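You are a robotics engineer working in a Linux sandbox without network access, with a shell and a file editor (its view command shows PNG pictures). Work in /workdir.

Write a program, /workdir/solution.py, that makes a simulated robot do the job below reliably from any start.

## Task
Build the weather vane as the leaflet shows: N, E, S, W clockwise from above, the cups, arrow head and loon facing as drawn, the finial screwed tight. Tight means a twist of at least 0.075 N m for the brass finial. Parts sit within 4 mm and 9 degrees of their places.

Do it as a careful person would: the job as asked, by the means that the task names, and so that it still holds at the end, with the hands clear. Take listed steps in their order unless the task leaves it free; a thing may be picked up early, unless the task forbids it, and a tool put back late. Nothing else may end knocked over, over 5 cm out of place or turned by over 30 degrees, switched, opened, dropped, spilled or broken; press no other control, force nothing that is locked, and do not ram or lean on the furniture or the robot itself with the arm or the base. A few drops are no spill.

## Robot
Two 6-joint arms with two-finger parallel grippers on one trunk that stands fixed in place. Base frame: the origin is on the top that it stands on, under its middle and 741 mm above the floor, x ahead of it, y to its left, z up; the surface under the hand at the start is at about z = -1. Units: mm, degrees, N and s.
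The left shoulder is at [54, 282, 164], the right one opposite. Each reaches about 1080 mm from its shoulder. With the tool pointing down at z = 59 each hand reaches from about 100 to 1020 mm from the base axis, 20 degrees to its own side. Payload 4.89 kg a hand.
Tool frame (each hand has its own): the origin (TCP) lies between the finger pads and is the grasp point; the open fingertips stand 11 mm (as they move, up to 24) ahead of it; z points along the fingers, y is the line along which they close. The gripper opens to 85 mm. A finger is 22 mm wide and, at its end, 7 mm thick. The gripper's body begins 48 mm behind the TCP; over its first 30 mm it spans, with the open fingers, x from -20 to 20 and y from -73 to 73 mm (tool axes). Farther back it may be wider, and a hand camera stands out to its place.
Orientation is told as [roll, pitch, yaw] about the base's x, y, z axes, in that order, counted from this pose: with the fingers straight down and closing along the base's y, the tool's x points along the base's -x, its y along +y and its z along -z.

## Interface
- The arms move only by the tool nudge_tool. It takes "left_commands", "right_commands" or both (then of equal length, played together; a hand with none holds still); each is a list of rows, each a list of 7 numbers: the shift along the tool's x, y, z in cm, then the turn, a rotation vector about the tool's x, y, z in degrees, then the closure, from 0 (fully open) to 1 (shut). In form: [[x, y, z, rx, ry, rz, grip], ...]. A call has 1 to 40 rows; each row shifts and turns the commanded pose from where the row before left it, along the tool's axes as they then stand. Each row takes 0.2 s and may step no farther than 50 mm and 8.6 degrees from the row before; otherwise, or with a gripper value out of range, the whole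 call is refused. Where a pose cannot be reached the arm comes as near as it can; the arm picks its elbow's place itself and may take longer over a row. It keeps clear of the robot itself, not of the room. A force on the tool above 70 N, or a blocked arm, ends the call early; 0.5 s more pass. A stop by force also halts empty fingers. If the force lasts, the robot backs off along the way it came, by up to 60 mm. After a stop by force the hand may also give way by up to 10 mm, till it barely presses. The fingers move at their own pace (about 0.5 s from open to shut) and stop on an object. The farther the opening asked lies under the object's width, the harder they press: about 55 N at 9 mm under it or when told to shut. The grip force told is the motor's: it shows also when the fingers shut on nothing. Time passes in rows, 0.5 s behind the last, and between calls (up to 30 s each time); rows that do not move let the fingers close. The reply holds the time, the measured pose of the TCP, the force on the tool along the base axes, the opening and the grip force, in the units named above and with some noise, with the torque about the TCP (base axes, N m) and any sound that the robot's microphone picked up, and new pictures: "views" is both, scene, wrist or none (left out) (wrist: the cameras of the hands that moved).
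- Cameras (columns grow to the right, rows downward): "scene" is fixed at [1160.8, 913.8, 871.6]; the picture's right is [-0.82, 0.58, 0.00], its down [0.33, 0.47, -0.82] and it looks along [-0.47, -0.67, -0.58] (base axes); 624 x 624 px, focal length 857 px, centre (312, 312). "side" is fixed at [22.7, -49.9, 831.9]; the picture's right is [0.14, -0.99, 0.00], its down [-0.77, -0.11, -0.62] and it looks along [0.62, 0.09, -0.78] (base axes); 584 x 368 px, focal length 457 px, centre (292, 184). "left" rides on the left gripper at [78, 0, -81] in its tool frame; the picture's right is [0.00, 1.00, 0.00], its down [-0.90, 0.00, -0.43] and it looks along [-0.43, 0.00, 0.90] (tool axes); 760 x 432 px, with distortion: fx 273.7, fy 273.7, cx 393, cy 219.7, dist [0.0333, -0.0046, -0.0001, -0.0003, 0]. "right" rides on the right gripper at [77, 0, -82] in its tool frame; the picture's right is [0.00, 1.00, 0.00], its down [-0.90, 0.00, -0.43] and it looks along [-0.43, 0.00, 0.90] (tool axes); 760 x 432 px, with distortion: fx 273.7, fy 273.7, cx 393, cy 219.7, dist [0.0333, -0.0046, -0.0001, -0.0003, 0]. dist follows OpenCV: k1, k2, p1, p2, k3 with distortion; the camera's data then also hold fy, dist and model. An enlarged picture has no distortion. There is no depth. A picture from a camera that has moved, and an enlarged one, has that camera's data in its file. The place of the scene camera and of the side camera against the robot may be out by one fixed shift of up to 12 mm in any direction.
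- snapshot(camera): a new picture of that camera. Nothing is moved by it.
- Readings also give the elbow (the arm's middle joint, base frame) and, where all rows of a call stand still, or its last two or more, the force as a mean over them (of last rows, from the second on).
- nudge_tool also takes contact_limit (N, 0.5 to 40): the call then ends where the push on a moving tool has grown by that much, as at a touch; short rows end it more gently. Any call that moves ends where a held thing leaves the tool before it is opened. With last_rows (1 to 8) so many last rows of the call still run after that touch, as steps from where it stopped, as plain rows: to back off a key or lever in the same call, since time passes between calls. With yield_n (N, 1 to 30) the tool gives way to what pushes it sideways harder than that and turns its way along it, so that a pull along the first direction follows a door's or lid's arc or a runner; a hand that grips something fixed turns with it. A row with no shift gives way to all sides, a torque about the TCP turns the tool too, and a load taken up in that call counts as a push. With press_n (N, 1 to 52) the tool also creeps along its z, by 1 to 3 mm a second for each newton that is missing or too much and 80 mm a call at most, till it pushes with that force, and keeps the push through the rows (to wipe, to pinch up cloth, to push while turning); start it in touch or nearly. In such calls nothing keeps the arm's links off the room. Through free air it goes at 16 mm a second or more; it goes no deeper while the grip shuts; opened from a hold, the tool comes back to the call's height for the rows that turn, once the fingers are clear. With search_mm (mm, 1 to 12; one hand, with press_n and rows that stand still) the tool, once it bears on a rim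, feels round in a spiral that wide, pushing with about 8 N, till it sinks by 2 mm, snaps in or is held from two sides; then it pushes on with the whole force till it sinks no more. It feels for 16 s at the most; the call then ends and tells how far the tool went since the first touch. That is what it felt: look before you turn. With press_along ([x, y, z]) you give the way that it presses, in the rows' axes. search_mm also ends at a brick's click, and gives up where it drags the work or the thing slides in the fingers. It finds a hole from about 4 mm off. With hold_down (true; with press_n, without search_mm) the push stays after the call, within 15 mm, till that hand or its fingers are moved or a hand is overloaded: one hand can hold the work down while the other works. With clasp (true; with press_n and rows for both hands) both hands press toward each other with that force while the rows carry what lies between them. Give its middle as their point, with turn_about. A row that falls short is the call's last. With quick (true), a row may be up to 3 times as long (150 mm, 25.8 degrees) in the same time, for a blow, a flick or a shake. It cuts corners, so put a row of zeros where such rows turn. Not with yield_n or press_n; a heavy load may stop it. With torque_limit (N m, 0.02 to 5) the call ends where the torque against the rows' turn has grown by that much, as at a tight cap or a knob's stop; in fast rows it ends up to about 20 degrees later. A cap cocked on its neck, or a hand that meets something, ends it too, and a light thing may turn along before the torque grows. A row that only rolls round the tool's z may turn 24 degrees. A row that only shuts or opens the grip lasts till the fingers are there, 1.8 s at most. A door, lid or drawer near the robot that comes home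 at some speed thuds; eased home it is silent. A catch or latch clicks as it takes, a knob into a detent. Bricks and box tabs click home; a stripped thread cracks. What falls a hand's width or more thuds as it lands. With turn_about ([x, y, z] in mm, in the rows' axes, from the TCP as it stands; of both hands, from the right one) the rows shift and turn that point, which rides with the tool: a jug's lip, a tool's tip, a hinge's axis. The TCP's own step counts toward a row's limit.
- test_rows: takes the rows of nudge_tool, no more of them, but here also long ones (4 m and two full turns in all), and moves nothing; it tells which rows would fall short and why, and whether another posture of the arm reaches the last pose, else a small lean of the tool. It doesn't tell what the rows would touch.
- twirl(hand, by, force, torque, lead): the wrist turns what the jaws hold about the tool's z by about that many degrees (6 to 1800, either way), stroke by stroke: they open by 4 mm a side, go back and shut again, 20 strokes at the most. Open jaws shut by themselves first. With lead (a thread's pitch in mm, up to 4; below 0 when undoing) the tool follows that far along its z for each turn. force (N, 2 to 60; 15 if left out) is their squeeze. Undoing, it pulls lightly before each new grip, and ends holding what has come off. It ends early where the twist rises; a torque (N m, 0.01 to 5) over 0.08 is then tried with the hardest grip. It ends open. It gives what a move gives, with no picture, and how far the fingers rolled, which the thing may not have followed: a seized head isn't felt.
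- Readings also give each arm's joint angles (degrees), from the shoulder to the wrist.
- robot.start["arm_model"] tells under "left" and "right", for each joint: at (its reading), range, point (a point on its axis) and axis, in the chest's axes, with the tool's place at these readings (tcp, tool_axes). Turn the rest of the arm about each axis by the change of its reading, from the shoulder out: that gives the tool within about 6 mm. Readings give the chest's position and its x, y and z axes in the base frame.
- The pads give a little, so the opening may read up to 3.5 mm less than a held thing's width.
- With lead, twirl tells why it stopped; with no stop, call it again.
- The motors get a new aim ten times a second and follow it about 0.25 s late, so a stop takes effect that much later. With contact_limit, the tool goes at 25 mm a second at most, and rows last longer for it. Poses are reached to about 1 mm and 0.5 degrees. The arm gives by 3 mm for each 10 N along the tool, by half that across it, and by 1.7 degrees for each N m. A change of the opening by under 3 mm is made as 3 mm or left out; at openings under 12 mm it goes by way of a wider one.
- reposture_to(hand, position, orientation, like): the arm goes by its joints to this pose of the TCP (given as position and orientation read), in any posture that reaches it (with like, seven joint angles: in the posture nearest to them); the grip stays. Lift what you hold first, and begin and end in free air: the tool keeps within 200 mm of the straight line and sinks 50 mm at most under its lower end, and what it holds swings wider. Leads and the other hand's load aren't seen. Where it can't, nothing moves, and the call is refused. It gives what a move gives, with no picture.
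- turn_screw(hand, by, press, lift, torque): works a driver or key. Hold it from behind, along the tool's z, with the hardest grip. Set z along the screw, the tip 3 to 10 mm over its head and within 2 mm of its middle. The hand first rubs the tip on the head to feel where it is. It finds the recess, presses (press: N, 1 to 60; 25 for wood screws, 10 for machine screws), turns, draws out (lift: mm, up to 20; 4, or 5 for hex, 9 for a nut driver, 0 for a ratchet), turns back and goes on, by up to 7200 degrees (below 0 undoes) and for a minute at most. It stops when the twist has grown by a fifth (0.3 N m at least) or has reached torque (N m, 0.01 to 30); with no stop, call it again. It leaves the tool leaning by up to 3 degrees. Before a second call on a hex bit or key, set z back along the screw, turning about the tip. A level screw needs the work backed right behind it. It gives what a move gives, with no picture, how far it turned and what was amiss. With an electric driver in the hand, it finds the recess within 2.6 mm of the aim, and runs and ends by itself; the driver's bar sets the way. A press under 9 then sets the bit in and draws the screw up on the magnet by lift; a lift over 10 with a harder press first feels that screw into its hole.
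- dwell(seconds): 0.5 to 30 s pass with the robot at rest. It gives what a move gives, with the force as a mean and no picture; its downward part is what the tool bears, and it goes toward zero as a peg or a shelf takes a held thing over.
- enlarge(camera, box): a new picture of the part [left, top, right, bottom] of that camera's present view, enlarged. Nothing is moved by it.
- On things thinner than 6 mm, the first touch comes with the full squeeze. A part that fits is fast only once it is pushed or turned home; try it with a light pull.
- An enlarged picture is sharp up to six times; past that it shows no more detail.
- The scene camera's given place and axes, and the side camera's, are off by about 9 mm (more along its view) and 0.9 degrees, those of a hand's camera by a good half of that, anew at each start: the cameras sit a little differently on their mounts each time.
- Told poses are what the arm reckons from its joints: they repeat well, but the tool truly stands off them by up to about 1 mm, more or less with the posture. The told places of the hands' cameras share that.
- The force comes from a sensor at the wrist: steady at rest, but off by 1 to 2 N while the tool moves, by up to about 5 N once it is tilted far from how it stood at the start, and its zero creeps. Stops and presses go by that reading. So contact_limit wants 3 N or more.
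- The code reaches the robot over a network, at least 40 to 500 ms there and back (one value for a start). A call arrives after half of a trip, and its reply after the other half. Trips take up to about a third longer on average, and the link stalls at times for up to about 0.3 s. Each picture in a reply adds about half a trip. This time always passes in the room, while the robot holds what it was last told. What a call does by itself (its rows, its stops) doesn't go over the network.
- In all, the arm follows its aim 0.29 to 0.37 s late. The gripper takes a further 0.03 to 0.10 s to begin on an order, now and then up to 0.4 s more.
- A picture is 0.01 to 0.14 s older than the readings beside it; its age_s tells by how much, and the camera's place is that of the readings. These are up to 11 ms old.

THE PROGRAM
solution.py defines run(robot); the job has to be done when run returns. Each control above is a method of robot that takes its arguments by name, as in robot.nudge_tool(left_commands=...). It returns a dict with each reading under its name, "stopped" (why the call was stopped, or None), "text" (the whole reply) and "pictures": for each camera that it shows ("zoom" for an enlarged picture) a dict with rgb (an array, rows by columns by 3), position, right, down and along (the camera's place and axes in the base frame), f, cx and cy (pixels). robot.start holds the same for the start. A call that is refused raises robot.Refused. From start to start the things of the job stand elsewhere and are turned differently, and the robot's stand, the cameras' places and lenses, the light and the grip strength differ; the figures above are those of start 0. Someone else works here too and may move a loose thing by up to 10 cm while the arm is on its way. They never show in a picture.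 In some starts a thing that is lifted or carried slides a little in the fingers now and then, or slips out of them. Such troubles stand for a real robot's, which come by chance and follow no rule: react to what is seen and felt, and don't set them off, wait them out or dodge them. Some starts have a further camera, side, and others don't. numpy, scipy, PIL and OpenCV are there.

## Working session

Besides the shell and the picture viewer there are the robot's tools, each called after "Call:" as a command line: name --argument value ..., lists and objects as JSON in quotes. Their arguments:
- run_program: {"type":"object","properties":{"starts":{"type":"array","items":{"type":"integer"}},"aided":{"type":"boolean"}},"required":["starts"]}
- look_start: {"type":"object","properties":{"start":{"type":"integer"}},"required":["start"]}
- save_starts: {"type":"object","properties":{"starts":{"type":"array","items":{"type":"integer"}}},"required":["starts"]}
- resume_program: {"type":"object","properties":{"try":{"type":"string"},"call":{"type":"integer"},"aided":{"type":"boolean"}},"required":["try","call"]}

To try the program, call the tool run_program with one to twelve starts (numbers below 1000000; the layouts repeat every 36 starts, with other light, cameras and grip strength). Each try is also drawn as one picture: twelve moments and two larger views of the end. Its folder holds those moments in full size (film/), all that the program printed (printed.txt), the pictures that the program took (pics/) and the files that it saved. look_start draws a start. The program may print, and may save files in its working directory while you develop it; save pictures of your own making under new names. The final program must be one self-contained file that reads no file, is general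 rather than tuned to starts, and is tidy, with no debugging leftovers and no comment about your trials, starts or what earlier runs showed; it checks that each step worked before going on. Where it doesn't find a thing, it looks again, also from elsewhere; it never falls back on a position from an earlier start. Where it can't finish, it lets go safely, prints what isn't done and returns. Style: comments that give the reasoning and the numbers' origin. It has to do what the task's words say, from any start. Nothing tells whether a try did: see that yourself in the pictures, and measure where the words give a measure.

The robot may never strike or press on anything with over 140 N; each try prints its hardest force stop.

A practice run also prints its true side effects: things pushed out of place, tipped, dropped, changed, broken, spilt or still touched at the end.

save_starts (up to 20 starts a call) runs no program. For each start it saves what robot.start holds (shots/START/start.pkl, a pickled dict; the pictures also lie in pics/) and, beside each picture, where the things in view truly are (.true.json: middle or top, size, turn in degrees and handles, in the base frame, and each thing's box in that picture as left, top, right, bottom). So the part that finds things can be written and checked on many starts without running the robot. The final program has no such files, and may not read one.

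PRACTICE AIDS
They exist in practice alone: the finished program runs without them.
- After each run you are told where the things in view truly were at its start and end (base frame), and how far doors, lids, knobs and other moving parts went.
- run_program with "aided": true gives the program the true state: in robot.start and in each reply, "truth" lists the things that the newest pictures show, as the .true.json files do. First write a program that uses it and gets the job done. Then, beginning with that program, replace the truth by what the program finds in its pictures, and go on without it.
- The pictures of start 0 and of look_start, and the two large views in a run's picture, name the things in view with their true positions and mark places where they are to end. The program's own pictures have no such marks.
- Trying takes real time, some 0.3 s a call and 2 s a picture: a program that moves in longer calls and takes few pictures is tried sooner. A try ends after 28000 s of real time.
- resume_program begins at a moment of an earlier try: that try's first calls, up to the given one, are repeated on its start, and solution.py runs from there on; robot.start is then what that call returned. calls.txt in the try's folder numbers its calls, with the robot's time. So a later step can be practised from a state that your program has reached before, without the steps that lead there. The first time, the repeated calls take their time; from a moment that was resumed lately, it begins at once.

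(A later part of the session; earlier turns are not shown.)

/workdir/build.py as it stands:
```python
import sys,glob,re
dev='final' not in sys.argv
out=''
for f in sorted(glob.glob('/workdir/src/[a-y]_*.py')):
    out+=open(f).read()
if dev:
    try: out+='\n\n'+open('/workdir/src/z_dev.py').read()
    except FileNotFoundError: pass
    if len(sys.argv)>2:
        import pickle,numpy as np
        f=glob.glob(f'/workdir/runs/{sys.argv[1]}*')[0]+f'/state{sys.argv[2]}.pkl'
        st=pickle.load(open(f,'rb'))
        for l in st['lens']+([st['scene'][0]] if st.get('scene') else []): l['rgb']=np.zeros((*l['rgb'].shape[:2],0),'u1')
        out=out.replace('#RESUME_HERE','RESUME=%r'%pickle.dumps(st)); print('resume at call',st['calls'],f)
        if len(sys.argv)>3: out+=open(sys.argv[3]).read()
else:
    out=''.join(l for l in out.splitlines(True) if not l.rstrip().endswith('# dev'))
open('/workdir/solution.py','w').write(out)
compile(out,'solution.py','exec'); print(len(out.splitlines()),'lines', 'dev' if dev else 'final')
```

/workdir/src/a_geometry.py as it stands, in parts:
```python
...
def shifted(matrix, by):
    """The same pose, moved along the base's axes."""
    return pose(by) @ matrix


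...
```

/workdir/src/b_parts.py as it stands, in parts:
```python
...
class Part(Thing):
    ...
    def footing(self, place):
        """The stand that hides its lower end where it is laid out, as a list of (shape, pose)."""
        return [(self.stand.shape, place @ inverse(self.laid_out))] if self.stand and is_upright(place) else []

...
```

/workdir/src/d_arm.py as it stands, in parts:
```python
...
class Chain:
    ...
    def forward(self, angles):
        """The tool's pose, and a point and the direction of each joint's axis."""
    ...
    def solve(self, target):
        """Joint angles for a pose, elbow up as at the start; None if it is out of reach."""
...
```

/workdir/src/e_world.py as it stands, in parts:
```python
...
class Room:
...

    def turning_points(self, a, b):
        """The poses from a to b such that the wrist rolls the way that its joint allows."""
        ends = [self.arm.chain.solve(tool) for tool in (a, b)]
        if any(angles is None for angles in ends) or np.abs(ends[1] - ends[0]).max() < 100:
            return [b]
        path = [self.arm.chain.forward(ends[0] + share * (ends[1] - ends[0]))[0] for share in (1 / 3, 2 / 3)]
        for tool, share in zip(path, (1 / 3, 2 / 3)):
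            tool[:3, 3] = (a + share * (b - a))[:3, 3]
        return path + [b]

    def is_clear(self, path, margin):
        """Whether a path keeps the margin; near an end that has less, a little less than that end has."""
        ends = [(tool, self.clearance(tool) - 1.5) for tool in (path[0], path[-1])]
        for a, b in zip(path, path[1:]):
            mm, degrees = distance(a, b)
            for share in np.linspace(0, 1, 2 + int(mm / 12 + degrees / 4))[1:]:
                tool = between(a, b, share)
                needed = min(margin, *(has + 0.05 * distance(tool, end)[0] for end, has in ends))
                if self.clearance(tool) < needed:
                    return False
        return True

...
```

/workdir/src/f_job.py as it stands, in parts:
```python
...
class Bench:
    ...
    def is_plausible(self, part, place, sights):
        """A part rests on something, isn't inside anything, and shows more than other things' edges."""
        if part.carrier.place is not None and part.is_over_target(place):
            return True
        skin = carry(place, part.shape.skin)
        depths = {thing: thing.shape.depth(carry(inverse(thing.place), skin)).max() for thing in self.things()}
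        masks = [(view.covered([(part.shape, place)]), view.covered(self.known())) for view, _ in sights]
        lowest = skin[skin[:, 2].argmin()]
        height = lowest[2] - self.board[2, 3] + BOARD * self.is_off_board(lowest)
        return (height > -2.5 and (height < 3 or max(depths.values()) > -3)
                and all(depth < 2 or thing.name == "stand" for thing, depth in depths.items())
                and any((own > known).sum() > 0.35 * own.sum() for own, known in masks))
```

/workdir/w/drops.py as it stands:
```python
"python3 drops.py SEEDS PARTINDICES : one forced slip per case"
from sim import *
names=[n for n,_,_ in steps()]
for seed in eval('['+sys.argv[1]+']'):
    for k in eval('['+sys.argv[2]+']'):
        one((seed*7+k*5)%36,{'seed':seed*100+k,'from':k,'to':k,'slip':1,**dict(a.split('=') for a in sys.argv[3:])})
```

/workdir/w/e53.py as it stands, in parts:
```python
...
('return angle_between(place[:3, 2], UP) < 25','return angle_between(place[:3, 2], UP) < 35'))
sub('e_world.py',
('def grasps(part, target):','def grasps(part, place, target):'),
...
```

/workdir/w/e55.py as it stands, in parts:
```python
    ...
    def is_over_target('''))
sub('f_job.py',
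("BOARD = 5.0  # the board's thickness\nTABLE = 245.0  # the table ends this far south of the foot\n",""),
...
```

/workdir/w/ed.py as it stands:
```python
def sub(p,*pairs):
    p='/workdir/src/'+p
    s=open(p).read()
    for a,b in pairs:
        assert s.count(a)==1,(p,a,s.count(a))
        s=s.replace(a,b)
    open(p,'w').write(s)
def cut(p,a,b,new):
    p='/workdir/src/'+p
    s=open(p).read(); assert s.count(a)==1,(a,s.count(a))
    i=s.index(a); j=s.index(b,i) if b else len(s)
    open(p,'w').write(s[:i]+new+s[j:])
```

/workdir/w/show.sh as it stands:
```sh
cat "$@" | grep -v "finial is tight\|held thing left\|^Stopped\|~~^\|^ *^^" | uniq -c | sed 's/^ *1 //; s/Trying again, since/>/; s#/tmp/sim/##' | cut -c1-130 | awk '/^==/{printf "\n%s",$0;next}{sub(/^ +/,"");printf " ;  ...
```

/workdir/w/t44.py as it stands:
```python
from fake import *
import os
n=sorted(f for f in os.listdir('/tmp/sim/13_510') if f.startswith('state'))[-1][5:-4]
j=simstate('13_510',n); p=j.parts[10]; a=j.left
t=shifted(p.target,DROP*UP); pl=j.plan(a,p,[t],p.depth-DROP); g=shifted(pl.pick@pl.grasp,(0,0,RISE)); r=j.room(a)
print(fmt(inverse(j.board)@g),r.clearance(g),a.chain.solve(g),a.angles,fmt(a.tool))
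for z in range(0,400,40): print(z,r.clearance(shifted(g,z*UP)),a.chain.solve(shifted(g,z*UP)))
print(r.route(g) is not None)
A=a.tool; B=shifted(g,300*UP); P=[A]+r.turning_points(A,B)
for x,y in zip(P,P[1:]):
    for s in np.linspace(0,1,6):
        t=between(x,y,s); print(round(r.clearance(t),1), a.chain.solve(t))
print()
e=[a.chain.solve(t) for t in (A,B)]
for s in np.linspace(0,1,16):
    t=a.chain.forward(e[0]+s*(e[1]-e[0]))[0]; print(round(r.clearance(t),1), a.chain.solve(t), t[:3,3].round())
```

```bash
cd /workdir/w && cat > e56.py <<'EOF'
from ed import *
cut('e_world.py','    def turning_points(self, a, b):','    def is_clear(','''    def turning_points(self, a, b):
        """The poses from a to b such that the wrist rolls the way that its joint allows.

        It rolls while it is bent by 125 degrees at most; bent further, the camera would meet the forearm.
        """
        first, last = (self.arm.chain.solve(tool) for tool in (a, b))
        if first is None or last is None or np.abs(last - first).max() < (100 if max(first[4], last[4]) < 125 else 20):
            return [b]
        path = []
        for share, rolled in zip((0.2, 0.4, 0.6, 0.8), np.linspace(first[5], last[5], 4)):
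            angles = first + share * (last - first)
            tool = self.arm.chain.forward(np.r_[angles[:4], min(angles[4], 125), rolled])[0]
            path.append(shifted(tool, (a + share * (b - a) - tool)[:3, 3]))
        return path + [b]

''')
EOF
python3 e56.py && timeout 500 python3 t44.py | sed -n 13p; mkdir -p /tmp/o; (nohup python3 drops.py 5 2,10,14,15,16,17 > /tmp/o/a.txt 2>&1; nohup python3 drops.py 7,8 '*range(18)' > /tmp/o/c.txt 2>&1 ) & (cd /workdir/w; nohup python3 drops.py 6 14,17 > /tmp/o/b.txt 2>&1; nohup python3 sim.py 0,1,2 > /tmp/o/d.txt 2>&1 ) & sleep 400; cd /workdir/w; sh show.sh /tmp/o/[abd].txt
```

```text
True

== 9_502 OK calls 43 t 68 cpu 8 ; slip cross h 237.86 (-226.1 -8.1 0.0 |0.0 0.0 17.1)
== 13_510 OK calls 60 t 86 cpu 10 ; slip cup h 61.63 (352.0 16.2 8.2 |-96.3 0.0 85.7)
== 33_514 OK calls 43 t 66 cpu 20 ; slip bar h 72.00 (-23.0 -104.9 0.0 |0.0 0.0 -37.9)
== 2_515 OK calls 97 t 134 cpu 29 ; slip loon h 95.31 (265.4 -110.6 8.6 |-97.7 -2.7 114.8)
== 7_516 OK calls 63 t 108 cpu 11 ; slip arrow h 123.80 (107.1 -90.3 8.7 |-101.9 3.2 -83.5)
== 12_517 OK calls 264 t 470 cpu 41 ; slip finial h 242.50 (-142.6 -33.9 15.4 |-128.8 -48.1 -68.8)
== 4_614 OK calls 55 t 83 cpu 11 ; slip bar h 30.00 (-43.0 -131.1 0.0 |0.0 0.0 -0.5)
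== 19_617 OK calls 246 t 415 cpu 23 ; slip finial h 244.00 (-239.2 -156.9 14.9 |-119.3 -31.4 -29.2)
== 0_0 OK calls 759 t 1154 cpu 149 ; BAD turn at seat ring 23.01
== 1_0 OK calls 778 t 1192 cpu 151 ; BAD turn at seat ring 22.54
```

```bash
cd /tmp/sim/0_0 && grep -n -A22 "^plan ring" log.txt | cut -c1-170; grep -n "identify" log.txt | cut -c1-170 | head -20
```

```text
199:plan ring left tilts 31.69 5.00 cam 0.53 width 20.80 pinch [0.0, 0.0, 21.11]
200-  close 0.74 (-0.4 -0.0 0.3 |0.7 0.2 0.9) #97
201-  shut 20.43 20.80 (-0.0 0.0 0.0 |-0.0 0.0 0.0) [-0.33, 0.04, 0.14]
202-  track foot 0.96 (-0.0 0.1 0.0 |0.0 -0.0 0.0) #98
203-  held 0.69 (-0.3 -0.1 -0.1 |-0.0 -0.0 0.0) 20.43 #99
204-  side 0.31 0.82 #100
205-  free 0.75 0.96 (0.5 0.0 0.1 |0.2 -36.4 0.1) !! slid #101
206-## SIM BAD turn at seat ring 23.01
207-  down 31.76 (0.0 0.0 31.8 |-0.0 0.0 -0.0) [0.44, 0.37, 0.35] 20.43
208-  down 5 (0.0 0.0 5.0 |-0.0 0.0 -0.0) [-0.03, -0.06, 0.02] 20.43
209-  down -1.50 (-0.0 -0.0 -1.5 |-0.0 0.0 -0.0) [-0.25, 0.06, 2.19] 20.43
210-  track ring 0.90 (-0.1 -0.1 -0.0 |0.0 -0.0 0.0) #102
211-== call 450 t 655.60 cpu 117.61 wall 123.26
212-plan bar left tilts 0.00 0.01 cam 0.00 width 22.69 pinch [-0.0, 0.0, 17.52]
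213-  close 0.91 (0.0 -0.2 0.0 |-0.0 0.0 0.0) #103
214-  shut 22.36 22.69 (-0.0 0.0 0.0 |-0.0 0.0 0.0) [0.32, -0.18, 0.04]
215-  track foot 0.95 (-0.0 0.0 0.0 |0.0 0.0 -0.0) #104
216-  held 0.92 (-0.0 0.1 -0.0 |0.0 0.0 0.0) 22.36 #105
217-  side 0.85 0.84 #106
218-  free 0.88 0.88 (0.1 0.0 -0.1 |-0.0 0.0 -0.0)
219-  down 25.20 (-0.0 0.0 25.2 |0.0 0.0 -0.0) [-0.18, 0.54, -0.02] 22.36
220-  down 5 (-0.0 0.0 5.0 |0.0 0.0 -0.0) [-0.42, 0.02, -0.38] 22.36
221-  down -1.50 (0.0 -0.0 -1.5 |0.0 0.0 -0.0) [0.01, -0.18, 3.73] 22.36
18:  identify E [0.00 0.00 0.57 0.80 0.94 0.76] (-365.4 0.9 13.7 |-0.2 -0.0 -0.0) #4
19:  identify E [0.00 0.00 0.57 0.80 0.94 0.76] (-365.4 0.9 13.7 |-0.2 -0.0 -0.0) #5
20:  identify W [0.00 0.00 0.89 0.66 0.70] (-365.4 76.6 13.7 |-0.1 -0.0 0.1) #6
21:  identify W [0.00 0.00 0.89 0.66 0.70] (-365.4 76.6 13.7 |-0.1 -0.0 0.1) #7
22:  identify S [0.00 0.00 0.91 0.67] (-365.4 -150.9 13.7 |-0.1 -0.1 0.2) #8
23:  identify S [0.00 0.00 0.91 0.67] (-365.4 -150.9 13.7 |-0.1 -0.1 0.2) #9
24:  identify N [0.00 0.00 0.91] (-365.4 -75.2 13.7 |-0.0 0.0 0.1) #10
25:  identify N [0.00 0.00 0.91] (-365.4 -75.2 13.7 |-0.0 0.0 0.1) #11
26:  identify finial [0.90 0.00] (-132.0 -80.6 0.3 |0.1 -0.2 -90.9) #12
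27:  identify finial [0.90 0.00] (-132.0 -80.6 0.3 |0.1 -0.2 -90.9) #13
28:  identify ring [0.00 0.00 0.81] (277.5 -65.2 8.3 |8.4 35.8 -143.2) #14
29:  identify ring [0.00 0.00 0.81] (277.5 -65.2 8.3 |8.4 35.8 -143.2) #15
```

```bash
cd /tmp/sim/0_0 && python3 -c "
import cv2,numpy as np
cv2.imwrite('/workdir/w/o.png',np.hstack([cv2.imread('v014.jpg'),cv2.imread('v015.jpg')]))"
```

```text
Traceback (most recent call last):
  File "<string>", line 3, in <module>
    cv2.imwrite('/workdir/w/o.png',np.hstack([cv2.imread('v014.jpg'),cv2.imread('v015.jpg')]))
                                   ~~~~~~~~~^^^^^^^^^^^^^^^^^^^^^^^^^^^^^^^^^^^^^^^^^^^^^^^^^
ValueError: all the input array dimensions except for the concatenation axis must match exactly, but along dimension 0, the array at index 0 has size 433 and the array at index 1 has size 434
```

View /workdir/w/o.png

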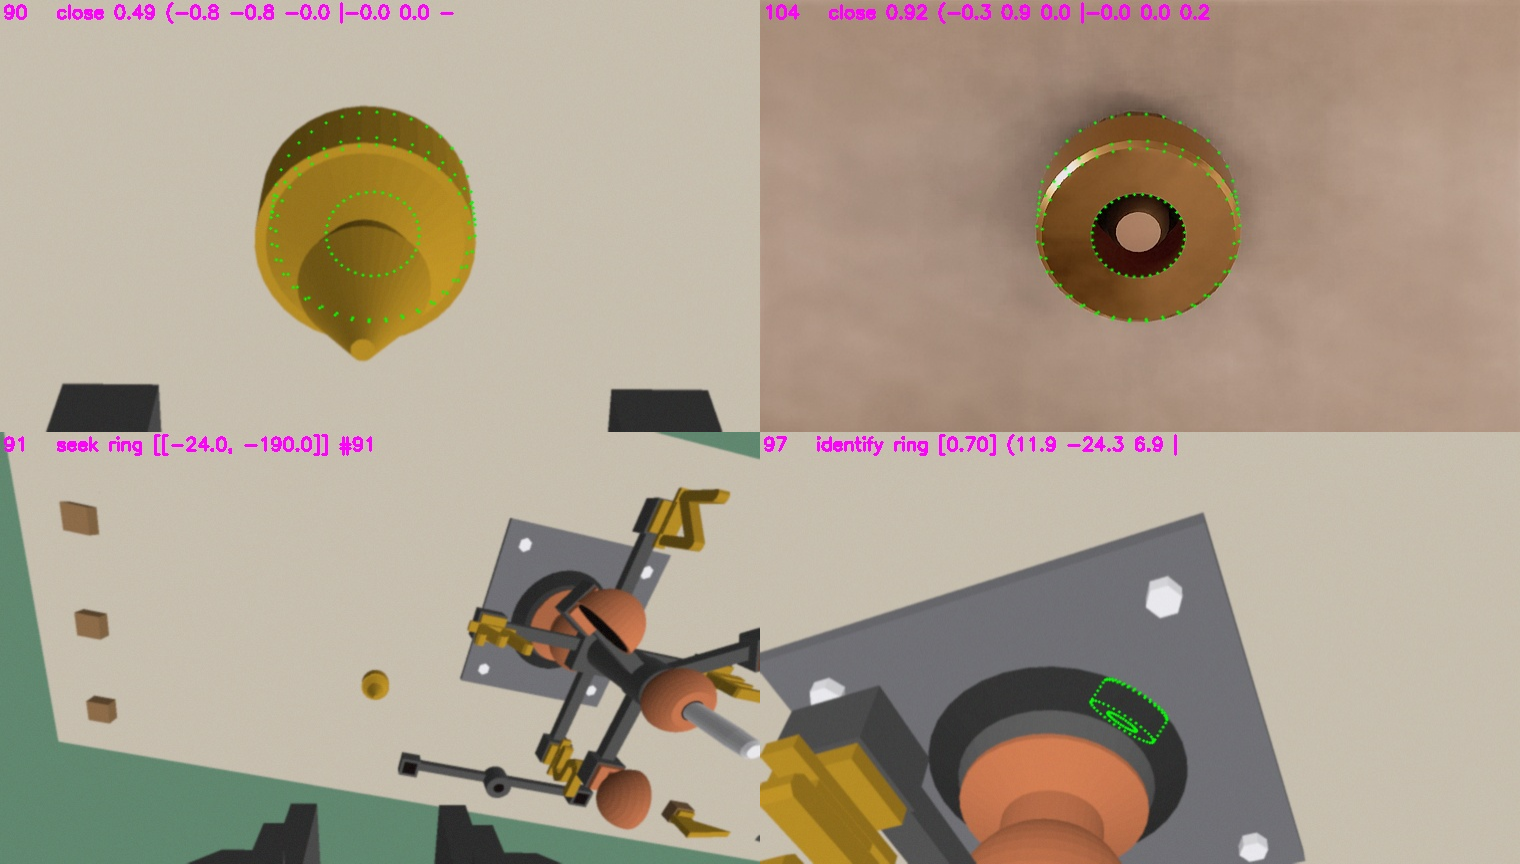

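```bash
cd /workdir/w && cat vs.py; cat > vv.py <<'EOF'
"python3 vv.py DIR n n n : tile logged views"
import sys,cv2,numpy as np
ims=[cv2.resize(cv2.imread(f'{sys.argv[1]}/v{int(n):03d}.jpg'),(640,364)) for n in sys.argv[2:]]
if len(ims)%2: ims.append(ims[0]*0)
cv2.imwrite('/workdir/w/o.png',np.vstack([np.hstack(ims[k:k+2]) for k in range(0,len(ims),2)]))
EOF
python3 vv.py /tmp/sim/0_0 14 15
```

```text
import sys,cv2,glob,numpy as np
from orth import sheet
r=sys.argv[1]; d=glob.glob(f'/workdir/runs/{r}*')[0]
ns=[]
for a in sys.argv[2:]:
    if '-' in a: x,y=a.split('-'); ns+=range(int(x),int(y)+1)
    else: ns.append(int(a))
c=1 if len(ns)==1 else 2 if len(ns)<=4 else 3 if len(ns)<=9 else 4
sheet([cv2.imread(f'{d}/v{n:03d}.jpg') for n in ns],c,'/workdir/w/o.png',min(1800,760*c))
```

View /workdir/w/o.png

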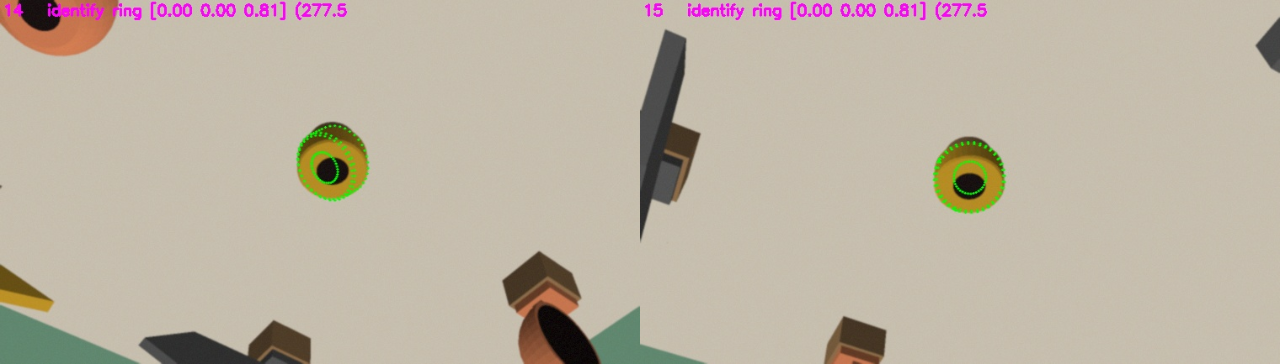

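```bash
cd /workdir/w && cat > e57.py <<'EOF'
from ed import *
sub('f_job.py',('''        return (height > -2.5 and (height < 3 or max(depths.values()) > -3)
''','''        on_stand = any(abs(stand[2, 3] - self.board[2, 3]) < 2 for _, stand in part.footing(place))
        return (height > -2.5 and (height < 3 or on_stand or max(depths.values()) > -3)
'''))
EOF
python3 e57.py; pkill -f "sim.py 0,1,2"; timeout 400 python3 sim.py 3 | tail; cd /workdir; python3 build.py; sh w/show.sh /tmp/o/c.txt
```

```text
== /tmp/sim/3_0 OK calls 761 t 1138 cpu 148
The finial is tight, at 0.21 N m.
2114 lines dev

== 13_700 OK calls 43 t 65 cpu 20 ; slip skirt h 40.41 (-299.3 -148.7 0.0 |0.0 0.0 -108.8)
== 18_701 OK calls 43 t 66 cpu 13 ; slip large ball h 85.41 (-167.2 -138.2 34.5 |-130.1 11.6 117.6)
== 23_702 FAIL ['cross'] calls 153 t 225 cpu 34 ; slip cross h 275.99 (151.9 -103.7 13.8 |180.0 0.0 -30.0) ; 2 > there is no way to bring the cross to its place.
== 28_703 OK calls 71 t 105 cpu 20 ; slip N h 184.49 (-146.5 19.1 8.4 |97.9 0.0 -175.1)
== 33_704 OK calls 46 t 63 cpu 16 ; slip E h 73.32 (-291.1 -121.9 8.1 |-97.9 0.0 74.2)
== 2_705 OK calls 45 t 66 cpu 8 ; slip S h 65.95 (-328.5 -58.5 12.2 |0.0 0.0 76.3)
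== 7_706 OK calls 44 t 57 cpu 7 ; slip W h 105.28 (-174.5 -18.8 12.0 |0.0 0.0 -102.0)
== 12_707 OK calls 46 t 66 cpu 13 ; slip sleeve h 97.08 (-193.0 -33.6 10.7 |-90.0 -45.0 -170.1)
== 17_708 OK calls 59 t 96 cpu 11 ; slip rotor h 260.98 (122.9 -23.1 0.0 |0.0 0.0 -129.3)
== 22_709 OK calls 105 t 165 cpu 32 ; slip cup h 158.64 (94.2 -31.1 8.0 |-96.3 0.0 -1.4)
== 27_710 OK calls 61 t 91 cpu 8 ; slip cup h 49.55 (333.1 -8.2 11.7 |0.0 0.0 157.1)
== 32_711 OK calls 62 t 88 cpu 12 ; slip cup h 239.30 (177.6 -34.0 7.2 |76.8 0.0 170.1)
== 1_712 OK calls 86 t 138 cpu 38 ; slip small ball h 251.33 (43.3 -117.2 9.1 |58.7 4.3 161.7) ; BAD turn at seat small ball 13.04
== 6_713 OK calls 59 t 79 cpu 10 ; slip ring h 89.34 (249.1 -101.8 8.0 |180.0 0.0 5.5)
== 11_714 OK calls 57 t 83 cpu 10 ; slip bar h 135.00 (-15.3 -172.3 0.0 |0.0 0.0 -174.0)
== 16_715 OK calls 60 t 84 cpu 11 ; slip loon h 69.07 (249.0 -116.5 8.5 |98.5 -4.1 95.3)
== 21_716 OK calls 60 t 80 cpu 8 ; slip arrow h 123.38 (103.4 -126.6 12.0 |0.0 0.0 -33.0)
== 26_717 OK calls 227 t 399 cpu 20 ; slip finial h 73.33 (-143.9 -144.4 0.0 |0.0 0.0 -111.1)
== 20_800 OK calls 57 t 83 cpu 18 ; slip skirt h 40.32 (-297.5 -140.7 0.0 |0.0 0.0 -83.4)
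== 25_801 OK calls 61 t 99 cpu 16 ; slip large ball h 296.96 (96.7 91.6 0.0 |0.0 0.0 -38.6)
== 30_802 OK calls 41 t 59 cpu 8 ; slip cross h 22.50 (-201.7 29.1 0.0 |0.0 0.0 66.4)
== 35_803 OK calls 45 t 68 cpu 7 ; slip, fell back N
== 4_804 OK calls 58 t 81 cpu 9 ; slip E h 79.58 (-226.6 -23.7 12.2 |0.0 0.0 170.5)
== 9_805 OK calls 45 t 64 cpu 9 ; slip S h 57.03 (-320.5 -74.9 8.3 |-97.9 0.0 138.2)
== 14_806 OK calls 44 t 61 cpu 9 ; slip W h 65.06 (-327.2 -12.5 8.0 |-97.9 0.0 -69.7)
== 19_807 OK calls 44 t 65 cpu 10 ; slip sleeve h 15.00 (-260.9 -94.6 10.4 |-90.0 -15.0 -86.0)
== 24_808 OK calls 43 t 58 cpu 7 ; slip rotor h 72.75 (237.3 32.7 0.0 |0.0 0.0 -65.3)
== 29_809 OK calls 65 t 103 cpu 12 ; slip cup h 174.96 (-29.3 -102.0 7.3 |76.8 0.0 28.5)
== 34_810 OK calls 60 t 84 cpu 10 ; slip cup h 86.00 (278.2 52.4 7.8 |-96.3 0.0 141.5)
```

Call:
run_program --starts '[101,114,129]'

```text
start 101: the program ran to its end; ended at 1183 s after 812 calls; force stops 0; side effects: none; picture: runs/025_start101/film.png
truly, at the start (base frame, mm): weather vane foot middle [511.0, 85.0, 112.0], turned 92.0 degrees; copper rain skirt middle [661.0, -179.0, 13.0], turned 92.0 degrees; large copper ball middle [658.0, -96.0, 21.0], turned 92.0 degrees; compass cross middle [481.0, -102.0, 10.0], turned 137.0 degrees; mast sleeve middle [590.0, -163.0, 27.0], turned 92.0 degrees; cup rotor middle [465.0, 279.0, 14.0], turned 92.0 degrees; small copper ball middle [570.0, 274.0, 16.0], turned 92.0 degrees; brass thrust ring middle [567.0, 358.0, 15.0], turned 92.0 degrees; vane bar middle [660.0, 91.0, 14.0], turned 92.0 degrees; north letter middle [525.0, -273.0, 30.0], turned 92.0 degrees; east letter middle [674.0, -268.0, 30.0], turned 92.0 degrees; south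 letter middle [599.0, -270.0, 30.0], turned 92.0 degrees; west letter middle [450.0, -276.0, 30.0], turned 92.0 degrees; wind cup middle [426.0, 446.0, 30.0], turned 92.0 degrees; wind cup middle [495.0, 448.0, 30.0], turned 92.0 degrees; wind cup middle [565.0, 451.0, 30.0], turned 92.0 degrees
truly, at the end (base frame, mm): weather vane foot middle [512.0, 85.0, 112.0], turned 92.0 degrees; copper rain skirt middle [513.0, 85.0, 34.0], turned 71.0 degrees; large copper ball middle [512.0, 84.0, 61.0], turned 112.0 degrees; compass cross middle [512.0, 85.0, 85.0], turned 92.0 degrees; mast sleeve middle [512.0, 85.0, 114.0], turned 84.0 degrees; cup rotor middle [525.0, 85.0, 148.0], turned 93.0 degrees; small copper ball middle [513.0, 84.0, 170.0], turned 68.0 degrees; brass thrust ring middle [513.0, 84.0, 186.0], turned 81.0 degrees; vane bar middle [512.0, 85.0, 200.0], turned -85.0 degrees; north letter middle [438.0, 82.0, 104.0], turned -178.0 degrees; east letter middle [510.0, 159.0, 104.0], turned 92.0 degrees; south letter middle [587.0, 87.0, 104.0], turned 2.0 degrees; west letter middle [515.0, 10.0, 104.0], turned -88.0 degrees; wind cup middle [485.0, 36.0, 164.0], turned -119.0 degrees; wind cup middle [484.0, 133.0, 164.0], turned 123.0 degrees; wind cup middle [568.0, 84.0, 164.0], turned 2.0 degrees
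The finial is tight, at 0.21 N m.
The weather vane is built.

start 114: the program ran to its end; ended at 1274 s after 877 calls; force stops 0; side effects: none; picture: runs/025_start114/film.png
truly, at the start (base frame, mm): weather vane foot middle [488.0, 114.0, 125.0], turned 98.0 degrees; copper rain skirt middle [678.0, -151.0, 19.0], turned 98.0 degrees; large copper ball middle [665.0, -62.0, 28.0], turned 98.0 degrees; compass cross middle [478.0, -89.0, 16.0], turned 143.0 degrees; mast sleeve middle [601.0, -142.0, 34.0], turned 98.0 degrees; cup rotor middle [417.0, 315.0, 20.0], turned 98.0 degrees; small copper ball middle [529.0, 321.0, 22.0], turned 98.0 degrees; brass thrust ring middle [516.0, 410.0, 21.0], turned 98.0 degrees; vane bar middle [646.0, 137.0, 20.0], turned 98.0 degrees; north letter middle [544.0, -266.0, 37.0], turned 98.0 degrees; east letter middle [702.0, -243.0, 37.0], turned 98.0 degrees; south letter middle [623.0, -255.0, 37.0], turned 98.0 degrees; west letter middle [465.0, -278.0, 37.0], turned 98.0 degrees; wind cup middle [356.0, 488.0, 37.0], turned 98.0 degrees; wind cup middle [430.0, 499.0, 37.0], turned 98.0 degrees; wind cup middle [504.0, 509.0, 37.0], turned 98.0 degrees
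truly, at the end (base frame, mm): weather vane foot middle [489.0, 114.0, 125.0], turned 98.0 degrees; copper rain skirt middle [489.0, 114.0, 41.0], turned 77.0 degrees; large copper ball middle [489.0, 114.0, 70.0], turned 121.0 degrees; compass cross middle [488.0, 114.0, 95.0], turned 99.0 degrees; mast sleeve middle [488.0, 114.0, 127.0], turned 100.0 degrees; cup rotor middle [501.0, 116.0, 163.0], turned 100.0 degrees; small copper ball middle [488.0, 114.0, 187.0], turned 76.0 degrees; brass thrust ring middle [488.0, 114.0, 204.0], turned 116.0 degrees; vane bar middle [489.0, 114.0, 219.0], turned 98.0 degrees; north letter middle [409.0, 102.0, 116.0], turned -172.0 degrees; east letter middle [477.0, 192.0, 116.0], turned 98.0 degrees; south letter middle [568.0, 126.0, 116.0], turned 9.0 degrees; west letter middle [500.0, 35.0, 116.0], turned -81.0 degrees; wind cup middle [451.0, 161.0, 180.0], turned 130.0 degrees; wind cup middle [547.0, 122.0, 180.0], turned 10.0 degrees; wind cup middle [465.0, 58.0, 180.0], turned -110.0 degrees
The finial is tight, at 0.18 N m.
The weather vane is built.

start 129: the program ran to its end; ended at 1357 s after 860 calls; force stops 0; side effects: none; picture: runs/025_start129/film.png
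truly, at the start (base frame, mm): weather vane foot middle [482.0, -43.0, 119.0], turned 79.0 degrees; copper rain skirt middle [568.0, -344.0, 17.0], turned 79.0 degrees; large copper ball middle [585.0, -260.0, 25.0], turned 79.0 degrees; compass cross middle [407.0, -224.0, 14.0], turned 124.0 degrees; mast sleeve middle [502.0, -311.0, 31.0], turned 79.0 degrees; cup rotor middle [483.0, 162.0, 17.0], turned 79.0 degrees; small copper ball middle [586.0, 131.0, 19.0], turned 79.0 degrees; brass thrust ring middle [603.0, 216.0, 18.0], turned 79.0 degrees; vane bar middle [633.0, -74.0, 17.0], turned 79.0 degrees; north letter middle [409.0, -405.0, 34.0], turned 79.0 degrees; east letter middle [560.0, -436.0, 34.0], turned 79.0 degrees; south letter middle [485.0, -420.0, 34.0], turned 79.0 degrees; west letter middle [334.0, -390.0, 34.0], turned 79.0 degrees; wind cup middle [483.0, 338.0, 34.0], turned 79.0 degrees; wind cup middle [554.0, 323.0, 34.0], turned 79.0 degrees; wind cup middle [624.0, 309.0, 34.0], turned 79.0 degrees
truly, at the end (base frame, mm): weather vane foot middle [480.0, -43.0, 119.0], turned 78.0 degrees; copper rain skirt middle [480.0, -44.0, 38.0], turned 66.0 degrees; large copper ball middle [480.0, -43.0, 65.0], turned 96.0 degrees; compass cross middle [480.0, -43.0, 90.0], turned 78.0 degrees; mast sleeve middle [480.0, -43.0, 121.0], turned 74.0 degrees; cup rotor middle [493.0, -46.0, 155.0], turned 79.0 degrees; small copper ball middle [480.0, -44.0, 178.0], turned 49.0 degrees; brass thrust ring middle [480.0, -43.0, 194.0], turned 37.0 degrees; vane bar middle [480.0, -43.0, 209.0], turned 79.0 degrees; north letter middle [405.0, -28.0, 110.0], turned 168.0 degrees; east letter middle [496.0, 31.0, 110.0], turned 79.0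 degrees; south letter middle [555.0, -59.0, 110.0], turned -12.0 degrees; west letter middle [464.0, -118.0, 110.0], turned -102.0 degrees; wind cup middle [464.0, 11.0, 172.0], turned 108.0 degrees; wind cup middle [536.0, -58.0, 172.0], turned -11.0 degrees; wind cup middle [440.0, -85.0, 172.0], turned -132.0 degrees
The finial is tight, at 0.16 N m.
The weather vane is built.
```

```bash
cd /workdir; for r in runs/025*; do echo $r; grep -c . $r/log.txt; grep '!!' $r/log.txt | cut -c1-150; done; sh w/show.sh /tmp/o/c.txt | tail -8
```

```text
runs/025_start101
318
runs/025_start114
339
!! askew loon -2.52 -2.87
runs/025_start129
338
== 3_811 OK calls 60 t 80 cpu 27 ; slip cup h 86.38 (348.0 -41.4 8.0 |-96.3 0.0 -47.2)
== 8_812 OK calls 37 t 53 cpu 5 ; slip, fell back small ball ; > the small ball slipped out.
== 13_813 OK calls 59 t 82 cpu 10 ; slip ring h 67.96 (245.6 -73.8 0.0 |0.0 0.0 -19.3)
== 18_814 OK calls 43 t 70 cpu 10 ; slip bar h 185.37 (68.8 -125.3 0.0 |0.0 0.0 178.7)
== 23_815 OK calls 86 t 121 cpu 26 ; slip loon h 95.81 (154.8 -101.6 8.7 |97.7 -2.7 36.6)
== 28_816 OK calls 86 t 123 cpu 17 ; slip arrow h 173.92 (178.4 -127.4 9.0 |101.9 3.2 -98.4)
== 33_817 OK calls 221 t 395 cpu 34 ; slip finial h 30.00 (-103.6 -64.4 15.0 |-150.7 -61.3 159.2)
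```

View /workdir/runs/025_start101/film.png

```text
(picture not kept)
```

```bash
cd /workdir; cp -r src src_v4; grep -A12 '!! askew' runs/025_start114/log.txt | cut -c1-150; grep '^== call' runs/025_start114/log.txt | tail -1; cd w; (nohup python3 sim.py '*range(4,36)' move=0.15 slide=0.3 seed=3 > /tmp/o/e.txt 2>&1 &) ; (nohup python3 drops.py 9,10,11,12,13,14 '*range(18)' > /tmp/o/f.txt 2>&1 &)
```

```text
!! askew loon -2.52 -2.87
  close 0.90 (-0.7 -0.9 -0.0 |-0.0 0.0 0.0) #143
  shut 4.80 4.98 (-0.1 0.2 -0.1 |0.2 0.0 0.1) [0.5, 0.5, 1.0]
  track bar 0.92 (-0.3 -0.0 -0.2 |0.9 -0.4 0.2) #144
  track loon 0.92 (0.5 1.0 0.1 |-0.4 0.1 0.1) #145
  track bar 0.91 (0.0 0.1 0.1 |0.1 0.1 -0.0) #146
  track arrow 0.96 (0.5 -0.3 -0.0 |0.4 0.4 -0.1) #147
== call 622 t 873.10 cpu 97.37 wall 862.05
```

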